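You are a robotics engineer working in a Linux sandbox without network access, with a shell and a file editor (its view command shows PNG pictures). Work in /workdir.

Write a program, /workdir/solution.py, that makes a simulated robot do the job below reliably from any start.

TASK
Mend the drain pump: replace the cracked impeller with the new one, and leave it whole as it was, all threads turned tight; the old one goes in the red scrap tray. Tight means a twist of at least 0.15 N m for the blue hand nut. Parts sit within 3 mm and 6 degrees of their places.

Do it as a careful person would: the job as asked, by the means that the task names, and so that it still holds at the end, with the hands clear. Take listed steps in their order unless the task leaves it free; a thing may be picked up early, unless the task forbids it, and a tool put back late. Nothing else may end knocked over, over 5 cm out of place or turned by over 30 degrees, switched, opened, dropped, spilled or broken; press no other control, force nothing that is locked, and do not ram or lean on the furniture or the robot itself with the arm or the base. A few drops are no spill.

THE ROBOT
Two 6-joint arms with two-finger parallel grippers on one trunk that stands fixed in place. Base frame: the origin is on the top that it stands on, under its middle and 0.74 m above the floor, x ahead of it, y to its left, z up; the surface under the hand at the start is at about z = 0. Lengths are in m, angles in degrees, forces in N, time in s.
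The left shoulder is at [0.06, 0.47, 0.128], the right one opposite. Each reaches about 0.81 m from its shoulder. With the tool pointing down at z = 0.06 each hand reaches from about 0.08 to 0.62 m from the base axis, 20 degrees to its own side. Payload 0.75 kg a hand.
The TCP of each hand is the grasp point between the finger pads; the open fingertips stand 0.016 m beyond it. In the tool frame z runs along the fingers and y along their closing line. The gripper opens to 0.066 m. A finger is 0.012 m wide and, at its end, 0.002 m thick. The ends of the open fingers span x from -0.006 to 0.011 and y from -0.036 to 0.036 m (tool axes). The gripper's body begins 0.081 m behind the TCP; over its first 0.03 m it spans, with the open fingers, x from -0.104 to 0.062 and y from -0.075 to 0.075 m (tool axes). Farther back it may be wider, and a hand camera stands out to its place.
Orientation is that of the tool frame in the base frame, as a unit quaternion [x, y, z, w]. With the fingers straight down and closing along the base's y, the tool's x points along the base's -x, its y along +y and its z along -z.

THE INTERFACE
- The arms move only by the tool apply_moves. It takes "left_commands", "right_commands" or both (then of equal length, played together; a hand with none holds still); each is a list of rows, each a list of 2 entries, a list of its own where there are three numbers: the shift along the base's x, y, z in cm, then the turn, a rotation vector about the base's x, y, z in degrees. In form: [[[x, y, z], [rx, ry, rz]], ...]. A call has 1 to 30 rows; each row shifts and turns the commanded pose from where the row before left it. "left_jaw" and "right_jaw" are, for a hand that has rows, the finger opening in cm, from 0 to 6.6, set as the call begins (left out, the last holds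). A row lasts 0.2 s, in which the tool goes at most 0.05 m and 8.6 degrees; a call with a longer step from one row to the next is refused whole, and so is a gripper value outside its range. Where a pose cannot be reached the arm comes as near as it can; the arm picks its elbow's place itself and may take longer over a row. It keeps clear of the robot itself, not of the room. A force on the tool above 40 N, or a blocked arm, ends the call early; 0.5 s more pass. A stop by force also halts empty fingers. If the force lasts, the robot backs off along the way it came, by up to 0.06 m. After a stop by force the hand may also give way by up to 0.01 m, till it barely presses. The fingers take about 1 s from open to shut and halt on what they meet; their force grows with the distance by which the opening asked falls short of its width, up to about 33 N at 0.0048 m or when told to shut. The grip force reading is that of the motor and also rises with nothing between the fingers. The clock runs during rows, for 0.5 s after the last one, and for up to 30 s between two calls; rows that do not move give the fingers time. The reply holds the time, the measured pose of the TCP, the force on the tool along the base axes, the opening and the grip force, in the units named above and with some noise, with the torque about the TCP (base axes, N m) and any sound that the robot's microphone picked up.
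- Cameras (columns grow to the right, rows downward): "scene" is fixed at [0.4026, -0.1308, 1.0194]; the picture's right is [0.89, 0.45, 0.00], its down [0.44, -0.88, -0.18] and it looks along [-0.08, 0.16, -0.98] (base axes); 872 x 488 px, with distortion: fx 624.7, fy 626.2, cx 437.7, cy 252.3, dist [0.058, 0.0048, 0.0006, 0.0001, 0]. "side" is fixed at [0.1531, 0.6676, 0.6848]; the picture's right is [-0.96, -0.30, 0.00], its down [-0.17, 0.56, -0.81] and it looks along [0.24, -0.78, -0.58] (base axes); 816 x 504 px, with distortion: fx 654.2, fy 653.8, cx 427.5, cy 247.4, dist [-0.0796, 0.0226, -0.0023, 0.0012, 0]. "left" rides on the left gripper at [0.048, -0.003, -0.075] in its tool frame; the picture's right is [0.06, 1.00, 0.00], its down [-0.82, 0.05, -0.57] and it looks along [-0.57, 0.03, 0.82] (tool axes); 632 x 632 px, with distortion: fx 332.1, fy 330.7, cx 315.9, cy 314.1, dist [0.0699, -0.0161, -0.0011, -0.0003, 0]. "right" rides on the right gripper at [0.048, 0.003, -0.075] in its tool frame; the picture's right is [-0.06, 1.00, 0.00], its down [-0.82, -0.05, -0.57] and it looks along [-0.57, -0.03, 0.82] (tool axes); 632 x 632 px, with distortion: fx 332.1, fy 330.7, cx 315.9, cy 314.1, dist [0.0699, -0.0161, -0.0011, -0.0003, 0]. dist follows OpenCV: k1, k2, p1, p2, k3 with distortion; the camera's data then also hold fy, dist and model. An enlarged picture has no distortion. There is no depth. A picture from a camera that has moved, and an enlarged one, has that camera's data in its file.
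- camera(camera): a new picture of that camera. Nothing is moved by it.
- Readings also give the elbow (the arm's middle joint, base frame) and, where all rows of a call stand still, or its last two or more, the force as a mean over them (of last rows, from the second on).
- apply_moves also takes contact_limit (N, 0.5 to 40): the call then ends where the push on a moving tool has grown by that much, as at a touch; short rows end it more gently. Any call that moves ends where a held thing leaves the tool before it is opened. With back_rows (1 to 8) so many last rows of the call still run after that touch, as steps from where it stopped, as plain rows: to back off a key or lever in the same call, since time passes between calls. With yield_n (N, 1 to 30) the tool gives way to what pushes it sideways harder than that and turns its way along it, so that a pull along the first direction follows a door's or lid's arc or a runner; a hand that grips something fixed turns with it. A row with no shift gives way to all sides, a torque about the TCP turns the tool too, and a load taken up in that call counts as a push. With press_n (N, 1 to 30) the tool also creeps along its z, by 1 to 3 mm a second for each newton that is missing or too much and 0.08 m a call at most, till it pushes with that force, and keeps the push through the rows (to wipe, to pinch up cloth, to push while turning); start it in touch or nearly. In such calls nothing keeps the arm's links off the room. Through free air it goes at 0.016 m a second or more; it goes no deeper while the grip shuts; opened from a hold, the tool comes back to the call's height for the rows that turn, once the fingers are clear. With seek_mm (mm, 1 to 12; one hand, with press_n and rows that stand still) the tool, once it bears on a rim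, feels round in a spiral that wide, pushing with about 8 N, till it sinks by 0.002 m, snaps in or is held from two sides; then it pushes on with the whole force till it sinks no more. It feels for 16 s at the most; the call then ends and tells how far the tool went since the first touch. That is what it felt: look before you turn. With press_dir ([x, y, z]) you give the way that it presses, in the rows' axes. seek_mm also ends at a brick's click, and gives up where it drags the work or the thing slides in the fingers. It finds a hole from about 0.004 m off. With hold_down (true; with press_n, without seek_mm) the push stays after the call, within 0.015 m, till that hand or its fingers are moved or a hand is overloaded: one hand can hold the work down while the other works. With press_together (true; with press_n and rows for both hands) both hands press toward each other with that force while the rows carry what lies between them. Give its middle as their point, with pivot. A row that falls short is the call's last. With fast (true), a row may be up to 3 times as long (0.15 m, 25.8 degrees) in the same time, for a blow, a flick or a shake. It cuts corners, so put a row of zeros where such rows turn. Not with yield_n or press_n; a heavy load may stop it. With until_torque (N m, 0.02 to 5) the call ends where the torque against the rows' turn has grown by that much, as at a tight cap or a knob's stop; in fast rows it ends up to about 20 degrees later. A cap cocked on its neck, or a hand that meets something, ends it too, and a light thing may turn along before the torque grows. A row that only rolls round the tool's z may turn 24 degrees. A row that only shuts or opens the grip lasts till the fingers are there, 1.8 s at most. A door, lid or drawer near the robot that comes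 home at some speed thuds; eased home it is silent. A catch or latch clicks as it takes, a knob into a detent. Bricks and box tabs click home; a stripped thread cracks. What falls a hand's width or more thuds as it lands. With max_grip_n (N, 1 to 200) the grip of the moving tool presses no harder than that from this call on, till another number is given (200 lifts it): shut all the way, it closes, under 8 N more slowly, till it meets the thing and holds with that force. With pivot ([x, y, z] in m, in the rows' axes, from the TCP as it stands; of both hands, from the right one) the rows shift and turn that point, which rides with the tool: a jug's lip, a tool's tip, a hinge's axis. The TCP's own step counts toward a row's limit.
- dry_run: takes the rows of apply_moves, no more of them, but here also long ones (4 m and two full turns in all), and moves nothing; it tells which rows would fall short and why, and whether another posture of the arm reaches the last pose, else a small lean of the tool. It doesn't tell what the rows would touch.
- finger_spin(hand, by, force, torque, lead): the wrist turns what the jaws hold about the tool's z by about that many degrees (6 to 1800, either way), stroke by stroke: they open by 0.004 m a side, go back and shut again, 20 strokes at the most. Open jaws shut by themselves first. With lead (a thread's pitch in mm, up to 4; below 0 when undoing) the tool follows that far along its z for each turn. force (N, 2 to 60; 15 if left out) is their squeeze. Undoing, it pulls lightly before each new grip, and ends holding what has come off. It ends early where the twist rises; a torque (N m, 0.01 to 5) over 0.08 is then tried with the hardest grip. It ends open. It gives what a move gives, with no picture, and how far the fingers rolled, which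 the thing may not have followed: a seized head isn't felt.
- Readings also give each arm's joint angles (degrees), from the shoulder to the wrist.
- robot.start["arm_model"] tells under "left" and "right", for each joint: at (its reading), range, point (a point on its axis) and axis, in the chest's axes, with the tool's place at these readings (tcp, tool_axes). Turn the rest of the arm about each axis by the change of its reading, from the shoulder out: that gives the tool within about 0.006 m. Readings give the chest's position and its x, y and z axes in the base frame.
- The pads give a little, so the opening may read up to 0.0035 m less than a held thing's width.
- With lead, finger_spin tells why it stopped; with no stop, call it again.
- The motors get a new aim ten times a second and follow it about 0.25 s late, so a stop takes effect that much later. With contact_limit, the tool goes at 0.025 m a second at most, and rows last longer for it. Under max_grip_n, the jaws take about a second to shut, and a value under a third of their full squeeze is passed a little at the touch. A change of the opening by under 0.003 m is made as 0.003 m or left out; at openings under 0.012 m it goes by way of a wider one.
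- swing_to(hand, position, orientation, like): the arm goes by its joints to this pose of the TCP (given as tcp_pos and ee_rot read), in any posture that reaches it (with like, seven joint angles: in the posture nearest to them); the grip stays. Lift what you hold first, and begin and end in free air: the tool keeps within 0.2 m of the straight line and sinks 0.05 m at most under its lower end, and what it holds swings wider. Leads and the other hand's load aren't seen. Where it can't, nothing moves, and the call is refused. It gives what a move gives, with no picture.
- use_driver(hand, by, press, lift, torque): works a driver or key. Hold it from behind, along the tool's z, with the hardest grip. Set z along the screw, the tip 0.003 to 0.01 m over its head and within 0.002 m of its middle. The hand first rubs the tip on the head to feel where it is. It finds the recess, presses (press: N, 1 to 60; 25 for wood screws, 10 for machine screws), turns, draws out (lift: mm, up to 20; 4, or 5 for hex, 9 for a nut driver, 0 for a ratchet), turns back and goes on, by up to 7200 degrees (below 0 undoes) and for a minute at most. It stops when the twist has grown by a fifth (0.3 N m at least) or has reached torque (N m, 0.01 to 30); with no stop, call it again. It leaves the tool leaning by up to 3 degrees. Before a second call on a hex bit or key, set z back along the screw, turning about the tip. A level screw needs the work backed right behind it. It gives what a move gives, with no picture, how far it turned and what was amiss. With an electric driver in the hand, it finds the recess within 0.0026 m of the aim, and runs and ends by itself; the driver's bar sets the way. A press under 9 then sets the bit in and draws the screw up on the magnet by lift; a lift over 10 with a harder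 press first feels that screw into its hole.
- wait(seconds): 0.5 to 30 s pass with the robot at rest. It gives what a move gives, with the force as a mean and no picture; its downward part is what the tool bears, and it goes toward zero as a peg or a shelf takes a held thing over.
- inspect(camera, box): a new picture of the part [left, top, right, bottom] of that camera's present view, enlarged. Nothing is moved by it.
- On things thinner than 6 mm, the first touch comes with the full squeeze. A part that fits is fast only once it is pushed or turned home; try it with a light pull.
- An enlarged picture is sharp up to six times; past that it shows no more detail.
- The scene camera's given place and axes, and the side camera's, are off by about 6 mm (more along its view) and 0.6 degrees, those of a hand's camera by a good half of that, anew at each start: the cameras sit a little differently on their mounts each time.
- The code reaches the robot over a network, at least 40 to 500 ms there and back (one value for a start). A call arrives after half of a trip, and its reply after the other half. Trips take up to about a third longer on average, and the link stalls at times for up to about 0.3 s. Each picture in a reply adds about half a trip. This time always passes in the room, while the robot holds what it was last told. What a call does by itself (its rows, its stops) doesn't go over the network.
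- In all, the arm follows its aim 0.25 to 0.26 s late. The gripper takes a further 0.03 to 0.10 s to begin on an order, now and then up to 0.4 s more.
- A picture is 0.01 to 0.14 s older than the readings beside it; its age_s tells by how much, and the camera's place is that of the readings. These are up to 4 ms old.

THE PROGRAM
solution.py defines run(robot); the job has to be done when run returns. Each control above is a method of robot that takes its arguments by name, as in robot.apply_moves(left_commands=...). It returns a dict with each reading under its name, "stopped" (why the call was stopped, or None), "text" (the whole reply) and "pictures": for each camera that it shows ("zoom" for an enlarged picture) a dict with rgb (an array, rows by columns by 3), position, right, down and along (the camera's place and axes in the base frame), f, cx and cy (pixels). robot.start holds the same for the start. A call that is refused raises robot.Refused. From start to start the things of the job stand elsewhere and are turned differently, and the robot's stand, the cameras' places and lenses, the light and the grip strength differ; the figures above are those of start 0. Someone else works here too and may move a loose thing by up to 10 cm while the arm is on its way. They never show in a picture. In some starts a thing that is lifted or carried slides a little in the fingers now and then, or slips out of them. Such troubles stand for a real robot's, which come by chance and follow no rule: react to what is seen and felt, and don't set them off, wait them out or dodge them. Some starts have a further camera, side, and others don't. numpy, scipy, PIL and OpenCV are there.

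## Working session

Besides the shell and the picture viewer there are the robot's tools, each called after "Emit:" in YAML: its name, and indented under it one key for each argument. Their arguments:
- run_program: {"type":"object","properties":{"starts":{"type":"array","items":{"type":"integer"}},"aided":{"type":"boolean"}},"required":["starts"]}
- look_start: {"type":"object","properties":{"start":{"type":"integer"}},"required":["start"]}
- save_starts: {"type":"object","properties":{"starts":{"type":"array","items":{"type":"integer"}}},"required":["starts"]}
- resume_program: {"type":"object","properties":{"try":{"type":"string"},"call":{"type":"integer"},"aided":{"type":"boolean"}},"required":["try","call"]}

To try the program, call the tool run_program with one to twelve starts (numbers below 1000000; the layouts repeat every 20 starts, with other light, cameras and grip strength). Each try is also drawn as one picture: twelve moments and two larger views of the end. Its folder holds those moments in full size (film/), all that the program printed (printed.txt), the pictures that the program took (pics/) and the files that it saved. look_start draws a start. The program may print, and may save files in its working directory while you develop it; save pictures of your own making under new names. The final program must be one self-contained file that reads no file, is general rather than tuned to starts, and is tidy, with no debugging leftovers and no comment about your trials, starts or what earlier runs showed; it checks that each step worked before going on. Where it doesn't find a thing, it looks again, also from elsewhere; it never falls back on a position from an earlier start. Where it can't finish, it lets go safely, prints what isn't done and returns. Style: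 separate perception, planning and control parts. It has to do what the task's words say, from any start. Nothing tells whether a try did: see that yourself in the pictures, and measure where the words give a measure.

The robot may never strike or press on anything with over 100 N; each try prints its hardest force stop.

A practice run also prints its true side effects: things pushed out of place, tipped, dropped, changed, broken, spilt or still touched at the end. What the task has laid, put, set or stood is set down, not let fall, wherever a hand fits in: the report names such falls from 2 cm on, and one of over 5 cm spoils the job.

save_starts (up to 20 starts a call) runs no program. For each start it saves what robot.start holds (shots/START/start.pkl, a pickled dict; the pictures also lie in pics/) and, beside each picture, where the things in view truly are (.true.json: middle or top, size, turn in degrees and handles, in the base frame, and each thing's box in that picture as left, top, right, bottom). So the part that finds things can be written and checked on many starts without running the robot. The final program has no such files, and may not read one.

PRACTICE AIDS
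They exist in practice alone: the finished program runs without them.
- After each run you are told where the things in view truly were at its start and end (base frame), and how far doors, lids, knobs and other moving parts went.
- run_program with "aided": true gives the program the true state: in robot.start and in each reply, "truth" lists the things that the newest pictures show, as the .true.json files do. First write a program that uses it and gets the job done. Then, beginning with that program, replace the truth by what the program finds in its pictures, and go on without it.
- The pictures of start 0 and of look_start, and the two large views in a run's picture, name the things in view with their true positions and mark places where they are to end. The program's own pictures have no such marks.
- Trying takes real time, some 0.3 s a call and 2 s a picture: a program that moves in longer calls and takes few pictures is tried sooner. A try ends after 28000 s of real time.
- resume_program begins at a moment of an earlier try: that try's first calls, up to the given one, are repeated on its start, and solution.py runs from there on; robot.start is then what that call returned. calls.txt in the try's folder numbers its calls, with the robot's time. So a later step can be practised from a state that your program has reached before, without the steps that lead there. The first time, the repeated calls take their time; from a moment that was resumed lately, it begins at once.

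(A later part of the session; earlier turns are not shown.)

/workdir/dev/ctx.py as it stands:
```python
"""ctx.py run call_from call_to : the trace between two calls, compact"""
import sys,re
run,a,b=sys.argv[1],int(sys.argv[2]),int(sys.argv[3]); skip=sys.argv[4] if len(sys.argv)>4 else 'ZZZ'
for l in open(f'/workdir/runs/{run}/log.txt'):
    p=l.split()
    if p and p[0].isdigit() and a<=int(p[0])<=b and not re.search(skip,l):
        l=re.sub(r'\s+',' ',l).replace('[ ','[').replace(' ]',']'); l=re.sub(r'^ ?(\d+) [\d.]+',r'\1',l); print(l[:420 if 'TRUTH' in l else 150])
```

```bash
cd /workdir && python3 dev/ctx.py 037_start81 320 340 'step miss' | cut -c1-420; echo; python3 dev/ctx.py 037_start91 338 354 'step miss' | cut -c1-420;  echo; python3 dev/ctx.py 037_start97 495 642 'step miss|search|corr|stand_clear' | cut -c1-300
```

```text
320 search#37 IMPELLER 1 q=0.83 n=137 d [-0.7 0. -1.1] [-0.1 2.9 0.3] at [6.6 0. 26.8] 
320 > set_down right w=14.6 
321 DROP cracked impeller [394.3 -71. 189.6] lean[15.6 8.1] yaw29 
322 SOUND ['heard: thud'] 
323 !! Setback: injected drop of the cracked impeller. 
324 TRUTH [('impeller', [227, -75, 14], 140.0, 0), ('ff sieve', [78, 49, 15], -47.0, 0), ('mp cover', [323, 261, 27], -90.0, 0), ('hand nut', [183, 182, 13], -158.0, 0), ('hand nut', [141, -16, 13], -159.0, 0), ('impeller', [350, -74, 14], 151.0, 132), ('rap tray', [417, -152, 18], 41.0, 0)] 
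324 > free_hands 
329 travel right [290. -470.1 300.] lean[0. 0.] yaw0 miss [0.9 -1.4 -4.1] bias [-0.1 -0.5 -0.7 0.1 0.5 -0.2] 
329 > scrap cracked impeller 
329 > take_stock 
332 > search_for cracked impeller 
333 > finds_at cracked impeller 
333 > make_ready right w=42.6 
333 > align right w=42.6 
333 > look_from_near right w=42.6 
335 travel right [281.5 -8. 195.] lean[0. 0.] yaw0 miss [1.3 1.1 -1.3] bias [0.1 -1.3 -1.1 0. 0.3 0.2] 
336 search#38 PUMP 1 q=0.90 n=738 d [2.6 -0.2 1.8] [-0.1 -0.2 -0.7] at [330.7 47.1 1.8] 
336 corr [-9.8 0.9 -0.3] [3.2 1.7 -0.] -1.0 at [281.6 -7.5 192.] lean[-0.3 -0.] yaw1 
336 > look_from_near right w=42.6 
338 travel right [334.1 -102. 110.] lean[0. 0.] yaw53 miss [0.4 -1. 1.] bias [-0.1 -1.3 -0. 0.1 -0.2 -0.2] 
339 search#39 IMPELLER 1 q=0.17 n=231 d [1.7 -1.5 -5.4] [1.5 -0.6 30.] at [347.7 -81.5 -10.4] 
339 search#40 IMPELLER 1 q=0.33 n=225 d [-2.8 -2.4 10.8] [2.2 -0.4 -2.8] at [343.2 -82.4 15.8] 
339 search#41 IMPELLER 1 q=0.84 n=124 d [5.1 -7.6 4.5] [0.6 -1.4 62.9] at [341.2 -87.6 22.8] 
339 search#42 IMPELLER 1 q=0.85 n=125 d [4.6 -8.7 -3.3] [3.5 -3.7 61.] at [340.8 -88.7 25.] 
339 > fetch cracked impeller 
339 > reach_for cracked impeller 
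339 plan None 
339 > nudge cracked impeller 
339 !! Setback: no hand could take the cracked impeller to its place from where it lay. 
340 TRUTH [('impeller', [227, -75, 14], 140.0, 0), ('ff sieve', [78, 49, 15], -47.0, 0), ('mp cover', [323, 261, 27], -90.0, 0), ('hand nut', [183, 182, 13], -158.0, 0), ('hand nut', [141, -16, 13], -159.0, 0), ('impeller', [350, -74, 14], 151.0, 132), ('rap tray', [417, -152, 18], 41.0, 0)] 
340 > free_hands 

338 DROP new impeller [199.1 117.2 160.5] lean[0.1 0.1] yaw-5 
339 SOUND ['heard: thud'] 
340 !! Setback: injected drop of the new impeller. 
341 TRUTH [('impeller', [205, 87, 14], -103.0, 132), ('ff sieve', [362, 381, 15], -91.0, 0), ('mp cover', [503, 320, 27], -91.0, 0), ('hand nut', [402, 259, 13], -164.0, 0), ('hand nut', [283, 301, 13], -15.0, 0), ('impeller', [277, -242, 18], -158.0, 0), ('rap tray', [280, -240, 18], -90.0, 0)] 
341 > free_hands 
346 travel left [289.8 470. 300.] lean[0. 0.] yaw0 miss [0.9 1.4 -3.1] bias [-0.3 -0.2 -0.6 -0. 0.1 -0.4] 
346 > put_on new impeller 
346 > fetch new impeller 
346 > reach_for new impeller 
346 > search_for new impeller 
347 > finds_at new impeller 
347 > make_ready left w=42.9 
347 > align left w=42.9 
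347 > look_from_near left w=42.9 
349 travel left [258.2 100. 195.] lean[0. 0.] yaw0 miss [-0.6 -1.7 -0.4] bias [0.3 -1.3 -0.5 -0.1 0. 0.5] 
350 search#43 PUMP 1 q=0.96 n=915 d [0. 0. 0.2] [-0. 0. 0.] at [278.2 100.1 0.2] 
350 corr [-0.1 0. -0.1] [0.9 -1.6 0.] 2.3 at [257.5 98.3 194.4] lean[0.1 -0.1] yaw-0 
350 > look_from_near left w=42.9 
352 travel left [180. 98. 110.] lean[0. 0.] yaw0 miss [0.2 0.2 -1.3] bias [0.2 -1.1 -0.5 0. 0.1 0.1] 
353 search#44 IMPELLER 1 q=0.18 n=233 d [2. 0.1 -7.8] [1.2 -1.6 27.4] at [208. 94.1 -12.8] 
353 search#45 IMPELLER 1 q=0.20 n=229 d [-1.7 -1.1 -5.1] [-0.9 -1.7 -4.2] at [204.3 92.9 -0.1] 
353 search#46 IMPELLER 1 q=0.97 n=129 d [2. 2.6 6.8] [-0.2 0.1 -62.1] at [198.1 96.6 25.1] 
353 search#47 IMPELLER 1 q=0.97 n=129 d [1.9 2.6 -2.9] [-0.3 0.1 -62.2] at [198. 96.6 25.4] 
353 plan None 
353 > nudge new impeller 
353 !! Setback: no hand could take the new impeller to its place from where it lay. 
354 TRUTH [('impeller', [205, 87, 14], -103.0, 132), ('ff sieve', [362, 381, 15], -91.0, 0), ('mp cover', [503, 320, 27], -91.0, 0), ('hand nut', [402, 259, 13], -164.0, 0), ('hand nut', [283, 301, 13], -15.0, 0), ('impeller', [277, -242, 18], -158.0, 0), ('rap tray', [280, -240, 18], -90.0, 0)] 
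354 > free_hands 

496 > check_seated left w=48.6 sieve 
497 === step 8 
497 > put_on cover 
497 > fetch cover 
497 > reach_for cover 
497 plan None 
497 > nudge cover 
497 > make_ready left w=48.6 
499 travel left [361.8 251.9 88.5] lean[12.8 -7.4] yaw60 miss [0.2 0.3 -2.6] bias [-0.1 -0.9 -0.1 -0.2 -0.1 0.3] 
502 settle miss [-0.3 -0.6 1.] [0. -0.1 -0.] 
511 !! Setback: no hand could take the cover to its place from where it lay. 
512 TRUTH [('impeller', [230, 99, 92], -90.0, 0), ('ff sieve', [230, 101, 103], -127.0, 0), ('mp cover', [421, 356, 25], -49.0, 118), ('hand nut', [147, 299, 13], 15.0, 90), ('hand nut', [330, 300, 13], -22.0, 0), ('impeller', [235, -239, 18], 123.0, 0), ('rap tray', [230, -240, 18], -90.0, 0)] 
512 > free_hands 
517 travel left [289.9 470.1 300.] lean[0. 0.] yaw0 miss [1.2 1.8 -2.2] bias [-0. -0.5 -0.6 -0. 0.1 -0.1] 
517 > put_on cover 
517 > fetch cover 
517 > reach_for cover 
518 > finds_at cover 
518 > finds_at cover 
518 > make_ready left w=42.9 
518 > align left w=42.9 
518 > look_from_near left w=42.9 
520 travel left [210.2 98.4 195.] lean[0. 0.] yaw0 miss [-0.6 -1.4 0.9] bias [0.1 -1.1 -0.4 -0.1 -0.2 -0.] 
521 > look_from_near left w=42.9 
523 travel left [402. 372. 110.] lean[0. 0.] yaw0 miss [-0.3 0.1 -1.4] bias [-0.1 -1. 0. -0.1 -0.2 -0.] 
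524 plan ('left', '[403.6 343.4 21.4] lean[21. 17.9] yaw40', '->', '[97.6 -101.4 67.4] lean[-40.6 -23.5] yaw30', True) 
524 > make_ready left w=42.9 
526 travel left [403.6 343.4 66.4] lean[21. 17.9] yaw40 miss [-0.7 -0.2 -2.5] bias [0.1 -0.8 -0.2 -0.5 -0. 0.3] 
530 settle miss [0.5 -0.6 -0.2] [-0.2 -0.5 -0.1] 
532 !! Setback: the cover isn't where it was. 
533 TRUTH [('impeller', [230, 99, 92], -90.0, 0), ('ff sieve', [230, 101, 103], -127.0, 0), ('mp cover', [423, 369, 26], -52.0, 117), ('hand nut', [147, 299, 13], 15.0, 90), ('hand nut', [330, 300, 13], -22.0, 0), ('impeller', [235, -239, 18], 123.0, 0), ('rap tray', [230, -240, 18], -90.0, 0)] 
533 > free_hands 
538 travel left [289.9 470.1 300.] lean[0. 0.] yaw0 miss [1.3 0.7 -2.] bias [-0. -0.5 -0.6 0. 0.2 -0.1] 
538 > put_on cover 
538 > fetch cover 
538 > reach_for cover 
539 > finds_at cover 
539 > finds_on_pump cover 
539 > look_from_near left w=42.9 
541 travel left [210.2 98.4 213.3] lean[0. 0.] yaw0 miss [0.1 -0.6 1.4] bias [0.2 -0.9 -0.7 -0.1 0. 0.2] 
545 travel left [170. 170. 300.] lean[0. 0.] yaw0 miss [-0.4 -0.5 -1.3] bias [-0.1 -1. -0.1 0.1 -0. 0.2] 
548 travel left [300. 230. 300.] lean[0. 0.] yaw-90 miss [-0.7 0.8 1.2] bias [0.1 -0.9 -0.5 -0.1 -0.1 -0.1] 
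551 travel left [300. 150. 300.] lean[0. 0.] yaw170 miss [-0.5 -1.1 1.1] bias [0.1 -1.2 -0.7 -0. -0. -0.] 
555 travel left [289.9 470.1 300.] lean[0. 0.] yaw0 miss [1.1 0.9 -3.7] bias [0.2 -0.5 -0.2 -0.1 -0.1 0.1] 
557 travel right [170. -170. 300.] lean[0. 0.] yaw0 miss [-1.6 -0.3 1.7] bias [0.2 -0.8 -0.4 0.1 -0.3 0.] 
560 travel right [300. -230. 300.] lean[0. 0.] yaw90 miss [-1.8 -1.7 2.3] bias [0. -0.9 -0.4 -0.1 -0.1 -0.1] 
561 > finds_at cover 
561 > make_ready left w=42.9 
563 travel right [289.9 -469.9 300.] lean[0. 0.] yaw0 miss [1.9 -1.2 -2.9] bias [-0.1 -0.4 -0.4 -0. 0.1 0.] 
563 > look_from_near left w=42.9 
565 travel left [394. 448. 110.] lean[0. 0.] yaw0 miss [0.6 -0.5 0.5] bias [0.2 -0.9 -0.2 0. -0.2 0.2] 
568 travel left [289.9 470.1 300.] lean[0. 0.] yaw0 miss [2. 0.4 -2.4] bias [-0.2 -0.4 -0.8 0.1 0.4 -0.2] 
571 travel right [300. -150. 300.] lean[0. 0.] yaw-170 miss [-0.1 0.1 -0.1] bias [0. -1.2 -0.4 -0.1 -0.1 -0.2] 
572 !! Setback: the cover is nowhere to be seen. 
573 TRUTH [('impeller', [230, 99, 92], -90.0, 0), ('ff sieve', [230, 101, 103], -127.0, 0), ('mp cover', [423, 369, 26], -52.0, 117), ('hand nut', [147, 299, 13], 15.0, 90), ('hand nut', [330, 300, 13], -22.0, 0), ('impeller', [235, -239, 18], 123.0, 0), ('rap tray', [230, -240, 18], -90.0, 0)] 
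573 > free_hands 
579 travel right [289.9 -469.9 300.] lean[0. 0.] yaw0 miss [1.9 -0.1 -3.2] bias [-0.3 -0.4 -0.4 0.3 -0. -0.1] 
579 > put_on cover 
579 > fetch cover 
579 > reach_for cover 
580 > finds_at cover 
580 > finds_on_pump cover 
580 > look_from_near left w=42.9 
582 travel left [210.2 98.4 213.3] lean[0. 0.] yaw0 miss [-0.2 -1.1 2.] bias [0.2 -1.1 -0.8 -0.3 0.2 0.2] 
586 travel left [170. 170. 300.] lean[0. 0.] yaw0 miss [-0.5 0.7 -1.2] bias [0.2 -0.6 -0.4 0. 0.2 0.3] 
589 travel left [300. 230. 300.] lean[0. 0.] yaw-90 miss [-0.7 1.1 1.9] bias [-0.1 -0.9 -0.6 0. -0.1 -0.1] 
592 travel left [300. 150. 300.] lean[0. 0.] yaw170 miss [-1.1 0.5 2.6] bias [0. -1.2 -0.6 -0. -0.1 -0.4] 
596 travel left [289.9 470.1 300.] lean[0. 0.] yaw0 miss [2.1 1.1 -2.9] bias [-0.1 -0.5 -0.3 -0. 0.1 -0.] 
598 travel right [170. -170. 300.] lean[0. 0.] yaw0 miss [-1. 0.7 2.6] bias [0.4 -0.8 -0.5 -0.1 0.1 0.3] 
599 > finds_at cover 
599 > make_ready right w=42.6 
599 > align right w=42.6 
599 > look_from_near right w=42.6 
601 travel right [207. 21. 195.] lean[0. 0.] yaw73 miss [-1.3 1.4 -3.5] bias [0.1 -1.7 -0.3 -0.1 -0.1 0.] 
602 > look_from_near right w=42.6 
604 travel right [417.8 -99.4 190.] lean[0. 0.] yaw0 miss [0. -1.2 -1.5] bias [-0.2 -1.8 -0. 0.1 -0.2 -0.] 
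605 plan None 
605 > nudge cover 
605 !! Setback: no hand could take the cover to its place from where it lay. 
606 TRUTH [('impeller', [230, 99, 92], -90.0, 0), ('ff sieve', [230, 101, 103], -127.0, 0), ('mp cover', [423, 369, 26], -52.0, 117), ('hand nut', [147, 299, 13], 15.0, 90), ('hand nut', [330, 300, 13], -22.0, 0), ('impeller', [235, -239, 18], 123.0, 0), ('rap tray', [230, -240, 18], -90.0, 0)] 
606 > free_hands 
611 travel right [289.9 -469.9 300.] lean[0. 0.] yaw0 miss [1.4 -1.3 -3.8] bias [-0.2 -0.6 -0.2 -0. 0. -0.] 
611 > put_on cover 
611 > fetch cover 
611 > reach_for cover 
612 > finds_at cover 
612 > finds_on_pump cover 
612 > look_from_near left w=42.9 
614 travel left [210.2 98.4 213.3] lean[0. 0.] yaw0 miss [0.2 0.7 1.] bias [-0.1 -1.1 -0.7 0. 0. 0.] 
618 travel left [170. 170. 300.] lean[0. 0.] yaw0 miss [-0.2 -2. 0.1] bias [-0.1 -0.8 -0.2 0. 0. -0.] 
621 travel left [300. 230. 300.] lean[0. 0.] yaw-90 miss [0.2 0.3 1.7] bias [-0.1 -1. -0.5 0.1 -0.1 -0.2] 
624 travel left [300. 150. 300.] lean[0. 0.] yaw170 miss [-0.7 0.1 2.5] bias [0.1 -1.2 -0.5 0.1 -0.1 -0.2] 
628 travel left [289.9 470.1 300.] lean[0. 0.] yaw0 miss [1.5 -0.1 -3.2] bias [-0.2 -0.6 -0.2 0.1 -0.1 -0.] 
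630 travel right [170. -170. 300.] lean[0. 0.] yaw0 miss [-0.9 -0.9 2.6] bias [0.1 -0.7 -0.7 0. -0. -0.] 
631 > finds_at cover 
631 > make_ready right w=42.6 
631 > align right w=42.6 
631 > look_from_near right w=42.6 
633 travel right [207. 21. 195.] lean[0. 0.] yaw73 miss [-0.7 0.8 1.7] bias [-0.1 -0.9 -1. -0. 0.3 -0.4] 
634 > look_from_near right w=42.6 
636 travel right [418.7 -100.3 190.] lean[0. 0.] yaw0 miss [1.4 -0.3 -2.] bias [-0.1 -1.5 -0.3 -0. -0.1 0.1] 
637 plan ('right', '[423.8 -93.7 26.] lean[34.2 11.2] yaw18', '->', '[95.4 -100. 76.] lean[-36.8 0.] yaw0', True) 
637 > make_ready right w=42.6 
639 travel right [423.8 -93.7 71.] lean[34.2 11.2] yaw18 miss [1.4 0.8 0.2] bias [-0.1 -1.3 -0.3 0. -0.2 -0.3] 
641 !! Setback: the cover isn't where it was. 
642 TRUTH [('impeller', [230, 99, 92], -90.0, 0), ('ff sieve', [230, 101, 103], -127.0, 0), ('mp cover', [423, 369, 26], -52.0, 117), ('hand nut', [147, 299, 13], 15.0, 90), ('hand nut', [330, 300, 13], -22.0, 0), ('impeller', [235, -239, 18], 123.0, 0), ('rap tray', [230, -240, 18], -90.0, 0)] 
642 > free_hands 
```

```bash
cd /workdir && python3 dev/ctx.py 037_start97 518 606 'step miss|corr|stand_clear|>|travel|TRUTH|PUMP' | cut -c1-170; python3 dev/ctx.py 037_start88 340 347 'xxx' | cut -c1-170; for s in 82 86; do grep -n -A40 'injected drop of the cracked' runs/037_start$s/log.txt | grep -E 'plan|TRUTH' | cut -c1-330; done; cat dev/see.py
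```

```text
524 search#111 COVER 1 q=0.20 n=356 d [12.3 -17.6 5.7] [-0. -1. 14.9] at [436.3 348.4 0.7] 
524 search#112 COVER 1 q=0.17 n=442 d [16.2 5.1 5.5] [0. 1.4 43.9] at [440.2 371.1 10.5] 
524 search#113 COVER 1 q=0.82 n=331 d [38.9 7.4 1.4] [1.9 1.5 -139.2] at [438.7 373.4 34.8] 
524 search#114 COVER 1 q=0.64 n=333 d [40.2 6.8 -13.8] [-0.2 0.3 -140.5] at [440. 372.8 29.6] 
524 search#115 COVER 1 q=0.20 n=177 d [6.6 7.9 5.] [-0.4 0.5 -149.7] at [430.6 373.9 54.3] 
524 search#116 COVER 1 q=0.13 n=183 d [-3.7 3.8 0.7] [0.9 -0.4 -150.3] at [420.3 369.8 60.] 
528 search#117 COVER 1 q=0.83 n=293 d [2.9 -5.4 2.] [-0.2 0.3 0.2] at [441.7 368. 36.8] 
530 settle miss [0.5 -0.6 -0.2] [-0.2 -0.5 -0.1] 
532 search#118 COVER 1 q=0.27 n=245 d [-2.5 6.7 6.6] [-0.2 0.2 1.5] at [439.1 374.7 43.4] 
532 search#119 COVER 1 q=0.42 n=230 d [-4. 4.4 15.8] [-19. -18.2 -11.6] at [437.6 372.4 44.6] 
532 !! Setback: the cover isn't where it was. 
542 search#121 COVER 1 q=0.47 n=477 d [-1.2 -0.1 -6.4] [-0.8 -5.4 -0.1] at [229. 98.4 87.6] 
542 search#122 COVER 1 q=0.35 n=539 d [12.8 1.3 9.] [1.3 -1.6 -1.4] at [220.8 99.3 104.] 
542 search#123 COVER 1 q=0.43 n=520 d [2.5 0.3 10.3] [1.1 -0.4 16.8] at [210.5 98.3 115.3] 
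542 search#124 COVER 1 q=0.39 n=174 d [47. -0.8 30.1] [-1.7 70.5 137.4] at [230.8 97.2 163.4] 
542 search#125 COVER 1 q=0.35 n=207 d [40.6 15.4 36.6] [-38.7 103.7 134.7] at [224.4 113.4 180.] 
542 search#126 COVER 1 q=0.36 n=171 d [9. 14. 3.6] [0.9 -3. -60.] at [217. 112. 152.9] 
542 search#127 COVER 1 q=0.33 n=169 d [8.3 13.2 1.9] [-1. -3.7 -59.6] at [216.3 111.2 161.2] 
566 search#128 COVER 1 q=0.09 n=425 d [14. 6.4 6.5] [-1.6 -0.7 163.1] at [428. 454.4 1.5] 
566 search#129 COVER 1 q=0.08 n=412 d [8.9 10. 6.1] [-0.5 0.2 163.8] at [422.9 458. 11.1] 
566 search#130 COVER 1 q=0.11 n=199 d [11.1 -14. 37.5] [51.5 9.3 -7.9] at [400.9 434. 70.8] 
566 search#131 COVER 1 q=0.15 n=157 d [17.2 -12.4 37.6] [49.9 18.3 11.1] at [407. 435.6 80.9] 
566 search#132 COVER 1 q=0.15 n=185 d [11.8 -3.3 9.6] [-0.5 0.8 -28.6] at [425.8 444.7 58.9] 
566 search#133 COVER 1 q=0.15 n=173 d [10. -2.6 7.] [0.2 -1. -28.7] at [424. 445.4 66.3] 
572 !! Setback: the cover is nowhere to be seen. 
583 search#135 COVER 1 q=0.44 n=475 d [-1.3 0.8 -3.3] [0.5 -9.9 0.1] at [228.9 99.2 90.7] 
583 search#136 COVER 1 q=0.43 n=512 d [15.9 0.1 0.1] [0.1 -5.8 -3.6] at [223.9 98.1 95.1] 
583 search#137 COVER 1 q=0.47 n=515 d [2. -2.1 14.2] [-2.4 2.3 166.3] at [210. 95.9 119.2] 
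583 search#138 COVER 1 q=0.41 n=168 d [45.3 10.1 31.7] [-21.7 101.7 122.3] at [229.1 108.1 165.1] 
583 search#139 COVER 1 q=0.36 n=204 d [41.6 15.5 33.5] [-37.1 100.9 136.3] at [225.4 113.5 176.9] 
583 search#140 COVER 1 q=0.30 n=227 d [9.2 13.8 6.] [-0.7 -1.1 -116.1] at [217.2 111.8 155.3] 
583 search#141 COVER 1 q=0.29 n=169 d [8.4 14.2 5.3] [-0.3 -1.9 -59.] at [216.4 112.2 164.6] 
605 search#143 COVER 1 q=0.58 n=95 d [27.2 27.3 15.3] [-0.5 0. 33.7] at [501.2 -34.7 10.3] 
605 search#144 COVER 1 q=0.53 n=150 d [25.7 26.2 9.8] [-0.5 -0.3 44.6] at [499.7 -35.8 14.8] 
605 search#145 COVER 1 q=0.61 n=443 d [26.3 -18.2 -6.] [0.6 -41.2 -169.9] at [476.1 -80.2 27.4] 
605 search#146 COVER 1 q=0.76 n=448 d [32.9 -18.5 -30.7] [-5.1 -4.1 -162.8] at [482.8 -80.5 12.6] 
605 search#147 COVER 1 q=0.51 n=138 d [21.5 -15.3 12.6] [-0.9 -0.8 -0.3] at [495.5 -77.3 61.9] 
605 search#148 COVER 1 q=0.54 n=135 d [22.5 -14.1 -0.3] [4.8 -0.4 -2.] at [496.5 -76.1 59.] 
605 plan None 
605 !! Setback: no hand could take the cover to its place from where it lay. 
340 travel left [86. 108. 110.] lean[0. 0.] yaw0 miss [0.3 0.1 -2.8] bias [0.1 -1. -0.1 0.1 -0.2 0.1] 
341 search#51 IMPELLER 1 q=0.26 n=228 d [0.5 -10.3 -7.9] [3.9 0.9 24.9] at [110.5 101.7 -12.9] 
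341 search#52 IMPELLER 1 q=0.25 n=228 d [-5.4 -12.2 -5.] [2.4 5.6 28.6] at [104.6 99.8 -0.] 
341 search#53 IMPELLER 1 q=0.93 n=155 d [9.7 -0.3 4.8] [0.4 1.9 -169.5] at [109.8 111.7 23.1] 
341 search#54 IMPELLER 1 q=0.93 n=155 d [9.6 -0.3 -5.1] [0.3 2. -169.5] at [109.8 111.7 23.2] 
341 plan ('left', '[92.8 108.9 20.5] lean[16.8 2.8] yaw9', '->', '[92.7 200. 20.6] lean[16.8 0.] yaw0', True) 
341 > make_ready left w=42.9 
343 travel left [92.8 108.9 65.5] lean[16.8 2.8] yaw9 miss [-0.3 2.5 -0.7] bias [0.2 -1. -0.3 -0.4 0.1 0.2] 
345 search#55 IMPELLER 1 q=0.80 n=157 d [0.9 1.6 -3.7] [0. 0.1 0.2] at [110.7 113.3 19.6] 
347 !! Setback: the left hand has come to bear on something. 
342- 350  556.2 TRUTH [('impeller', [97, -111, 14], 160.0, 0), ('ff sieve', [223, 239, 15], -91.0, 0), ('mp cover', [421, 199, 27], -91.0, 0), ('hand nut', [101, 136, 13], 12.0, 0), ('hand nut', [309, -172, 13], 48.0, 180), ('impeller', [314, -81, 14], -151.0, 0), ('rap tray', [280, -290, 18], -90.0, 0)]
363- 365  577.4       plan ('right', '[317.2 -80.2  30.1] lean[-6.9  4. ] yaw-30', '->', '[ 277.1 -288.    29.9] lean[-8.  -0.2] yaw1', False)
289- 315  402.3 TRUTH [('impeller', [237, -52, 14], 159.0, 0), ('ff sieve', [320, -336, 15], -93.0, 0), ('mp cover', [118, -119, 27], -91.0, 0), ('hand nut', [326, 189, 13], 20.0, 90), ('hand nut', [241, -180, 13], -157.0, 0), ('impeller', [426, 19, 14], -132.0, 0), ('rap tray', [439, -185, 18], -96.0, 0)]
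310- 330  420.1       plan ('left', '[427.7  22.7  28.1] lean[ -7.9 -29.3] yaw75', '->', '[134.1  60.   40. ] lean[12.9  0. ] yaw-0', True)
"""see.py run cols size n n n ..."""
from lib import *
run=sys.argv[1]; out=[]; lab=[]
for n in sys.argv[4:]:
    r=run
    if ':' in n: r,n=n.split(':')
    v,D=load(r,int(n)); out.append(overlay(v,D['bodies'],D['match'].pose)); lab.append(f"{n} q{D['match'].quality:.2f}")
mont(out,'/workdir/v/m.png',int(sys.argv[2]),int(sys.argv[3]),lab)
```

```bash
cd /workdir && python3 dev/see.py 037_start97 3 480 113 117 118 128 146 037_start88:55
```

```text
(no output)
```

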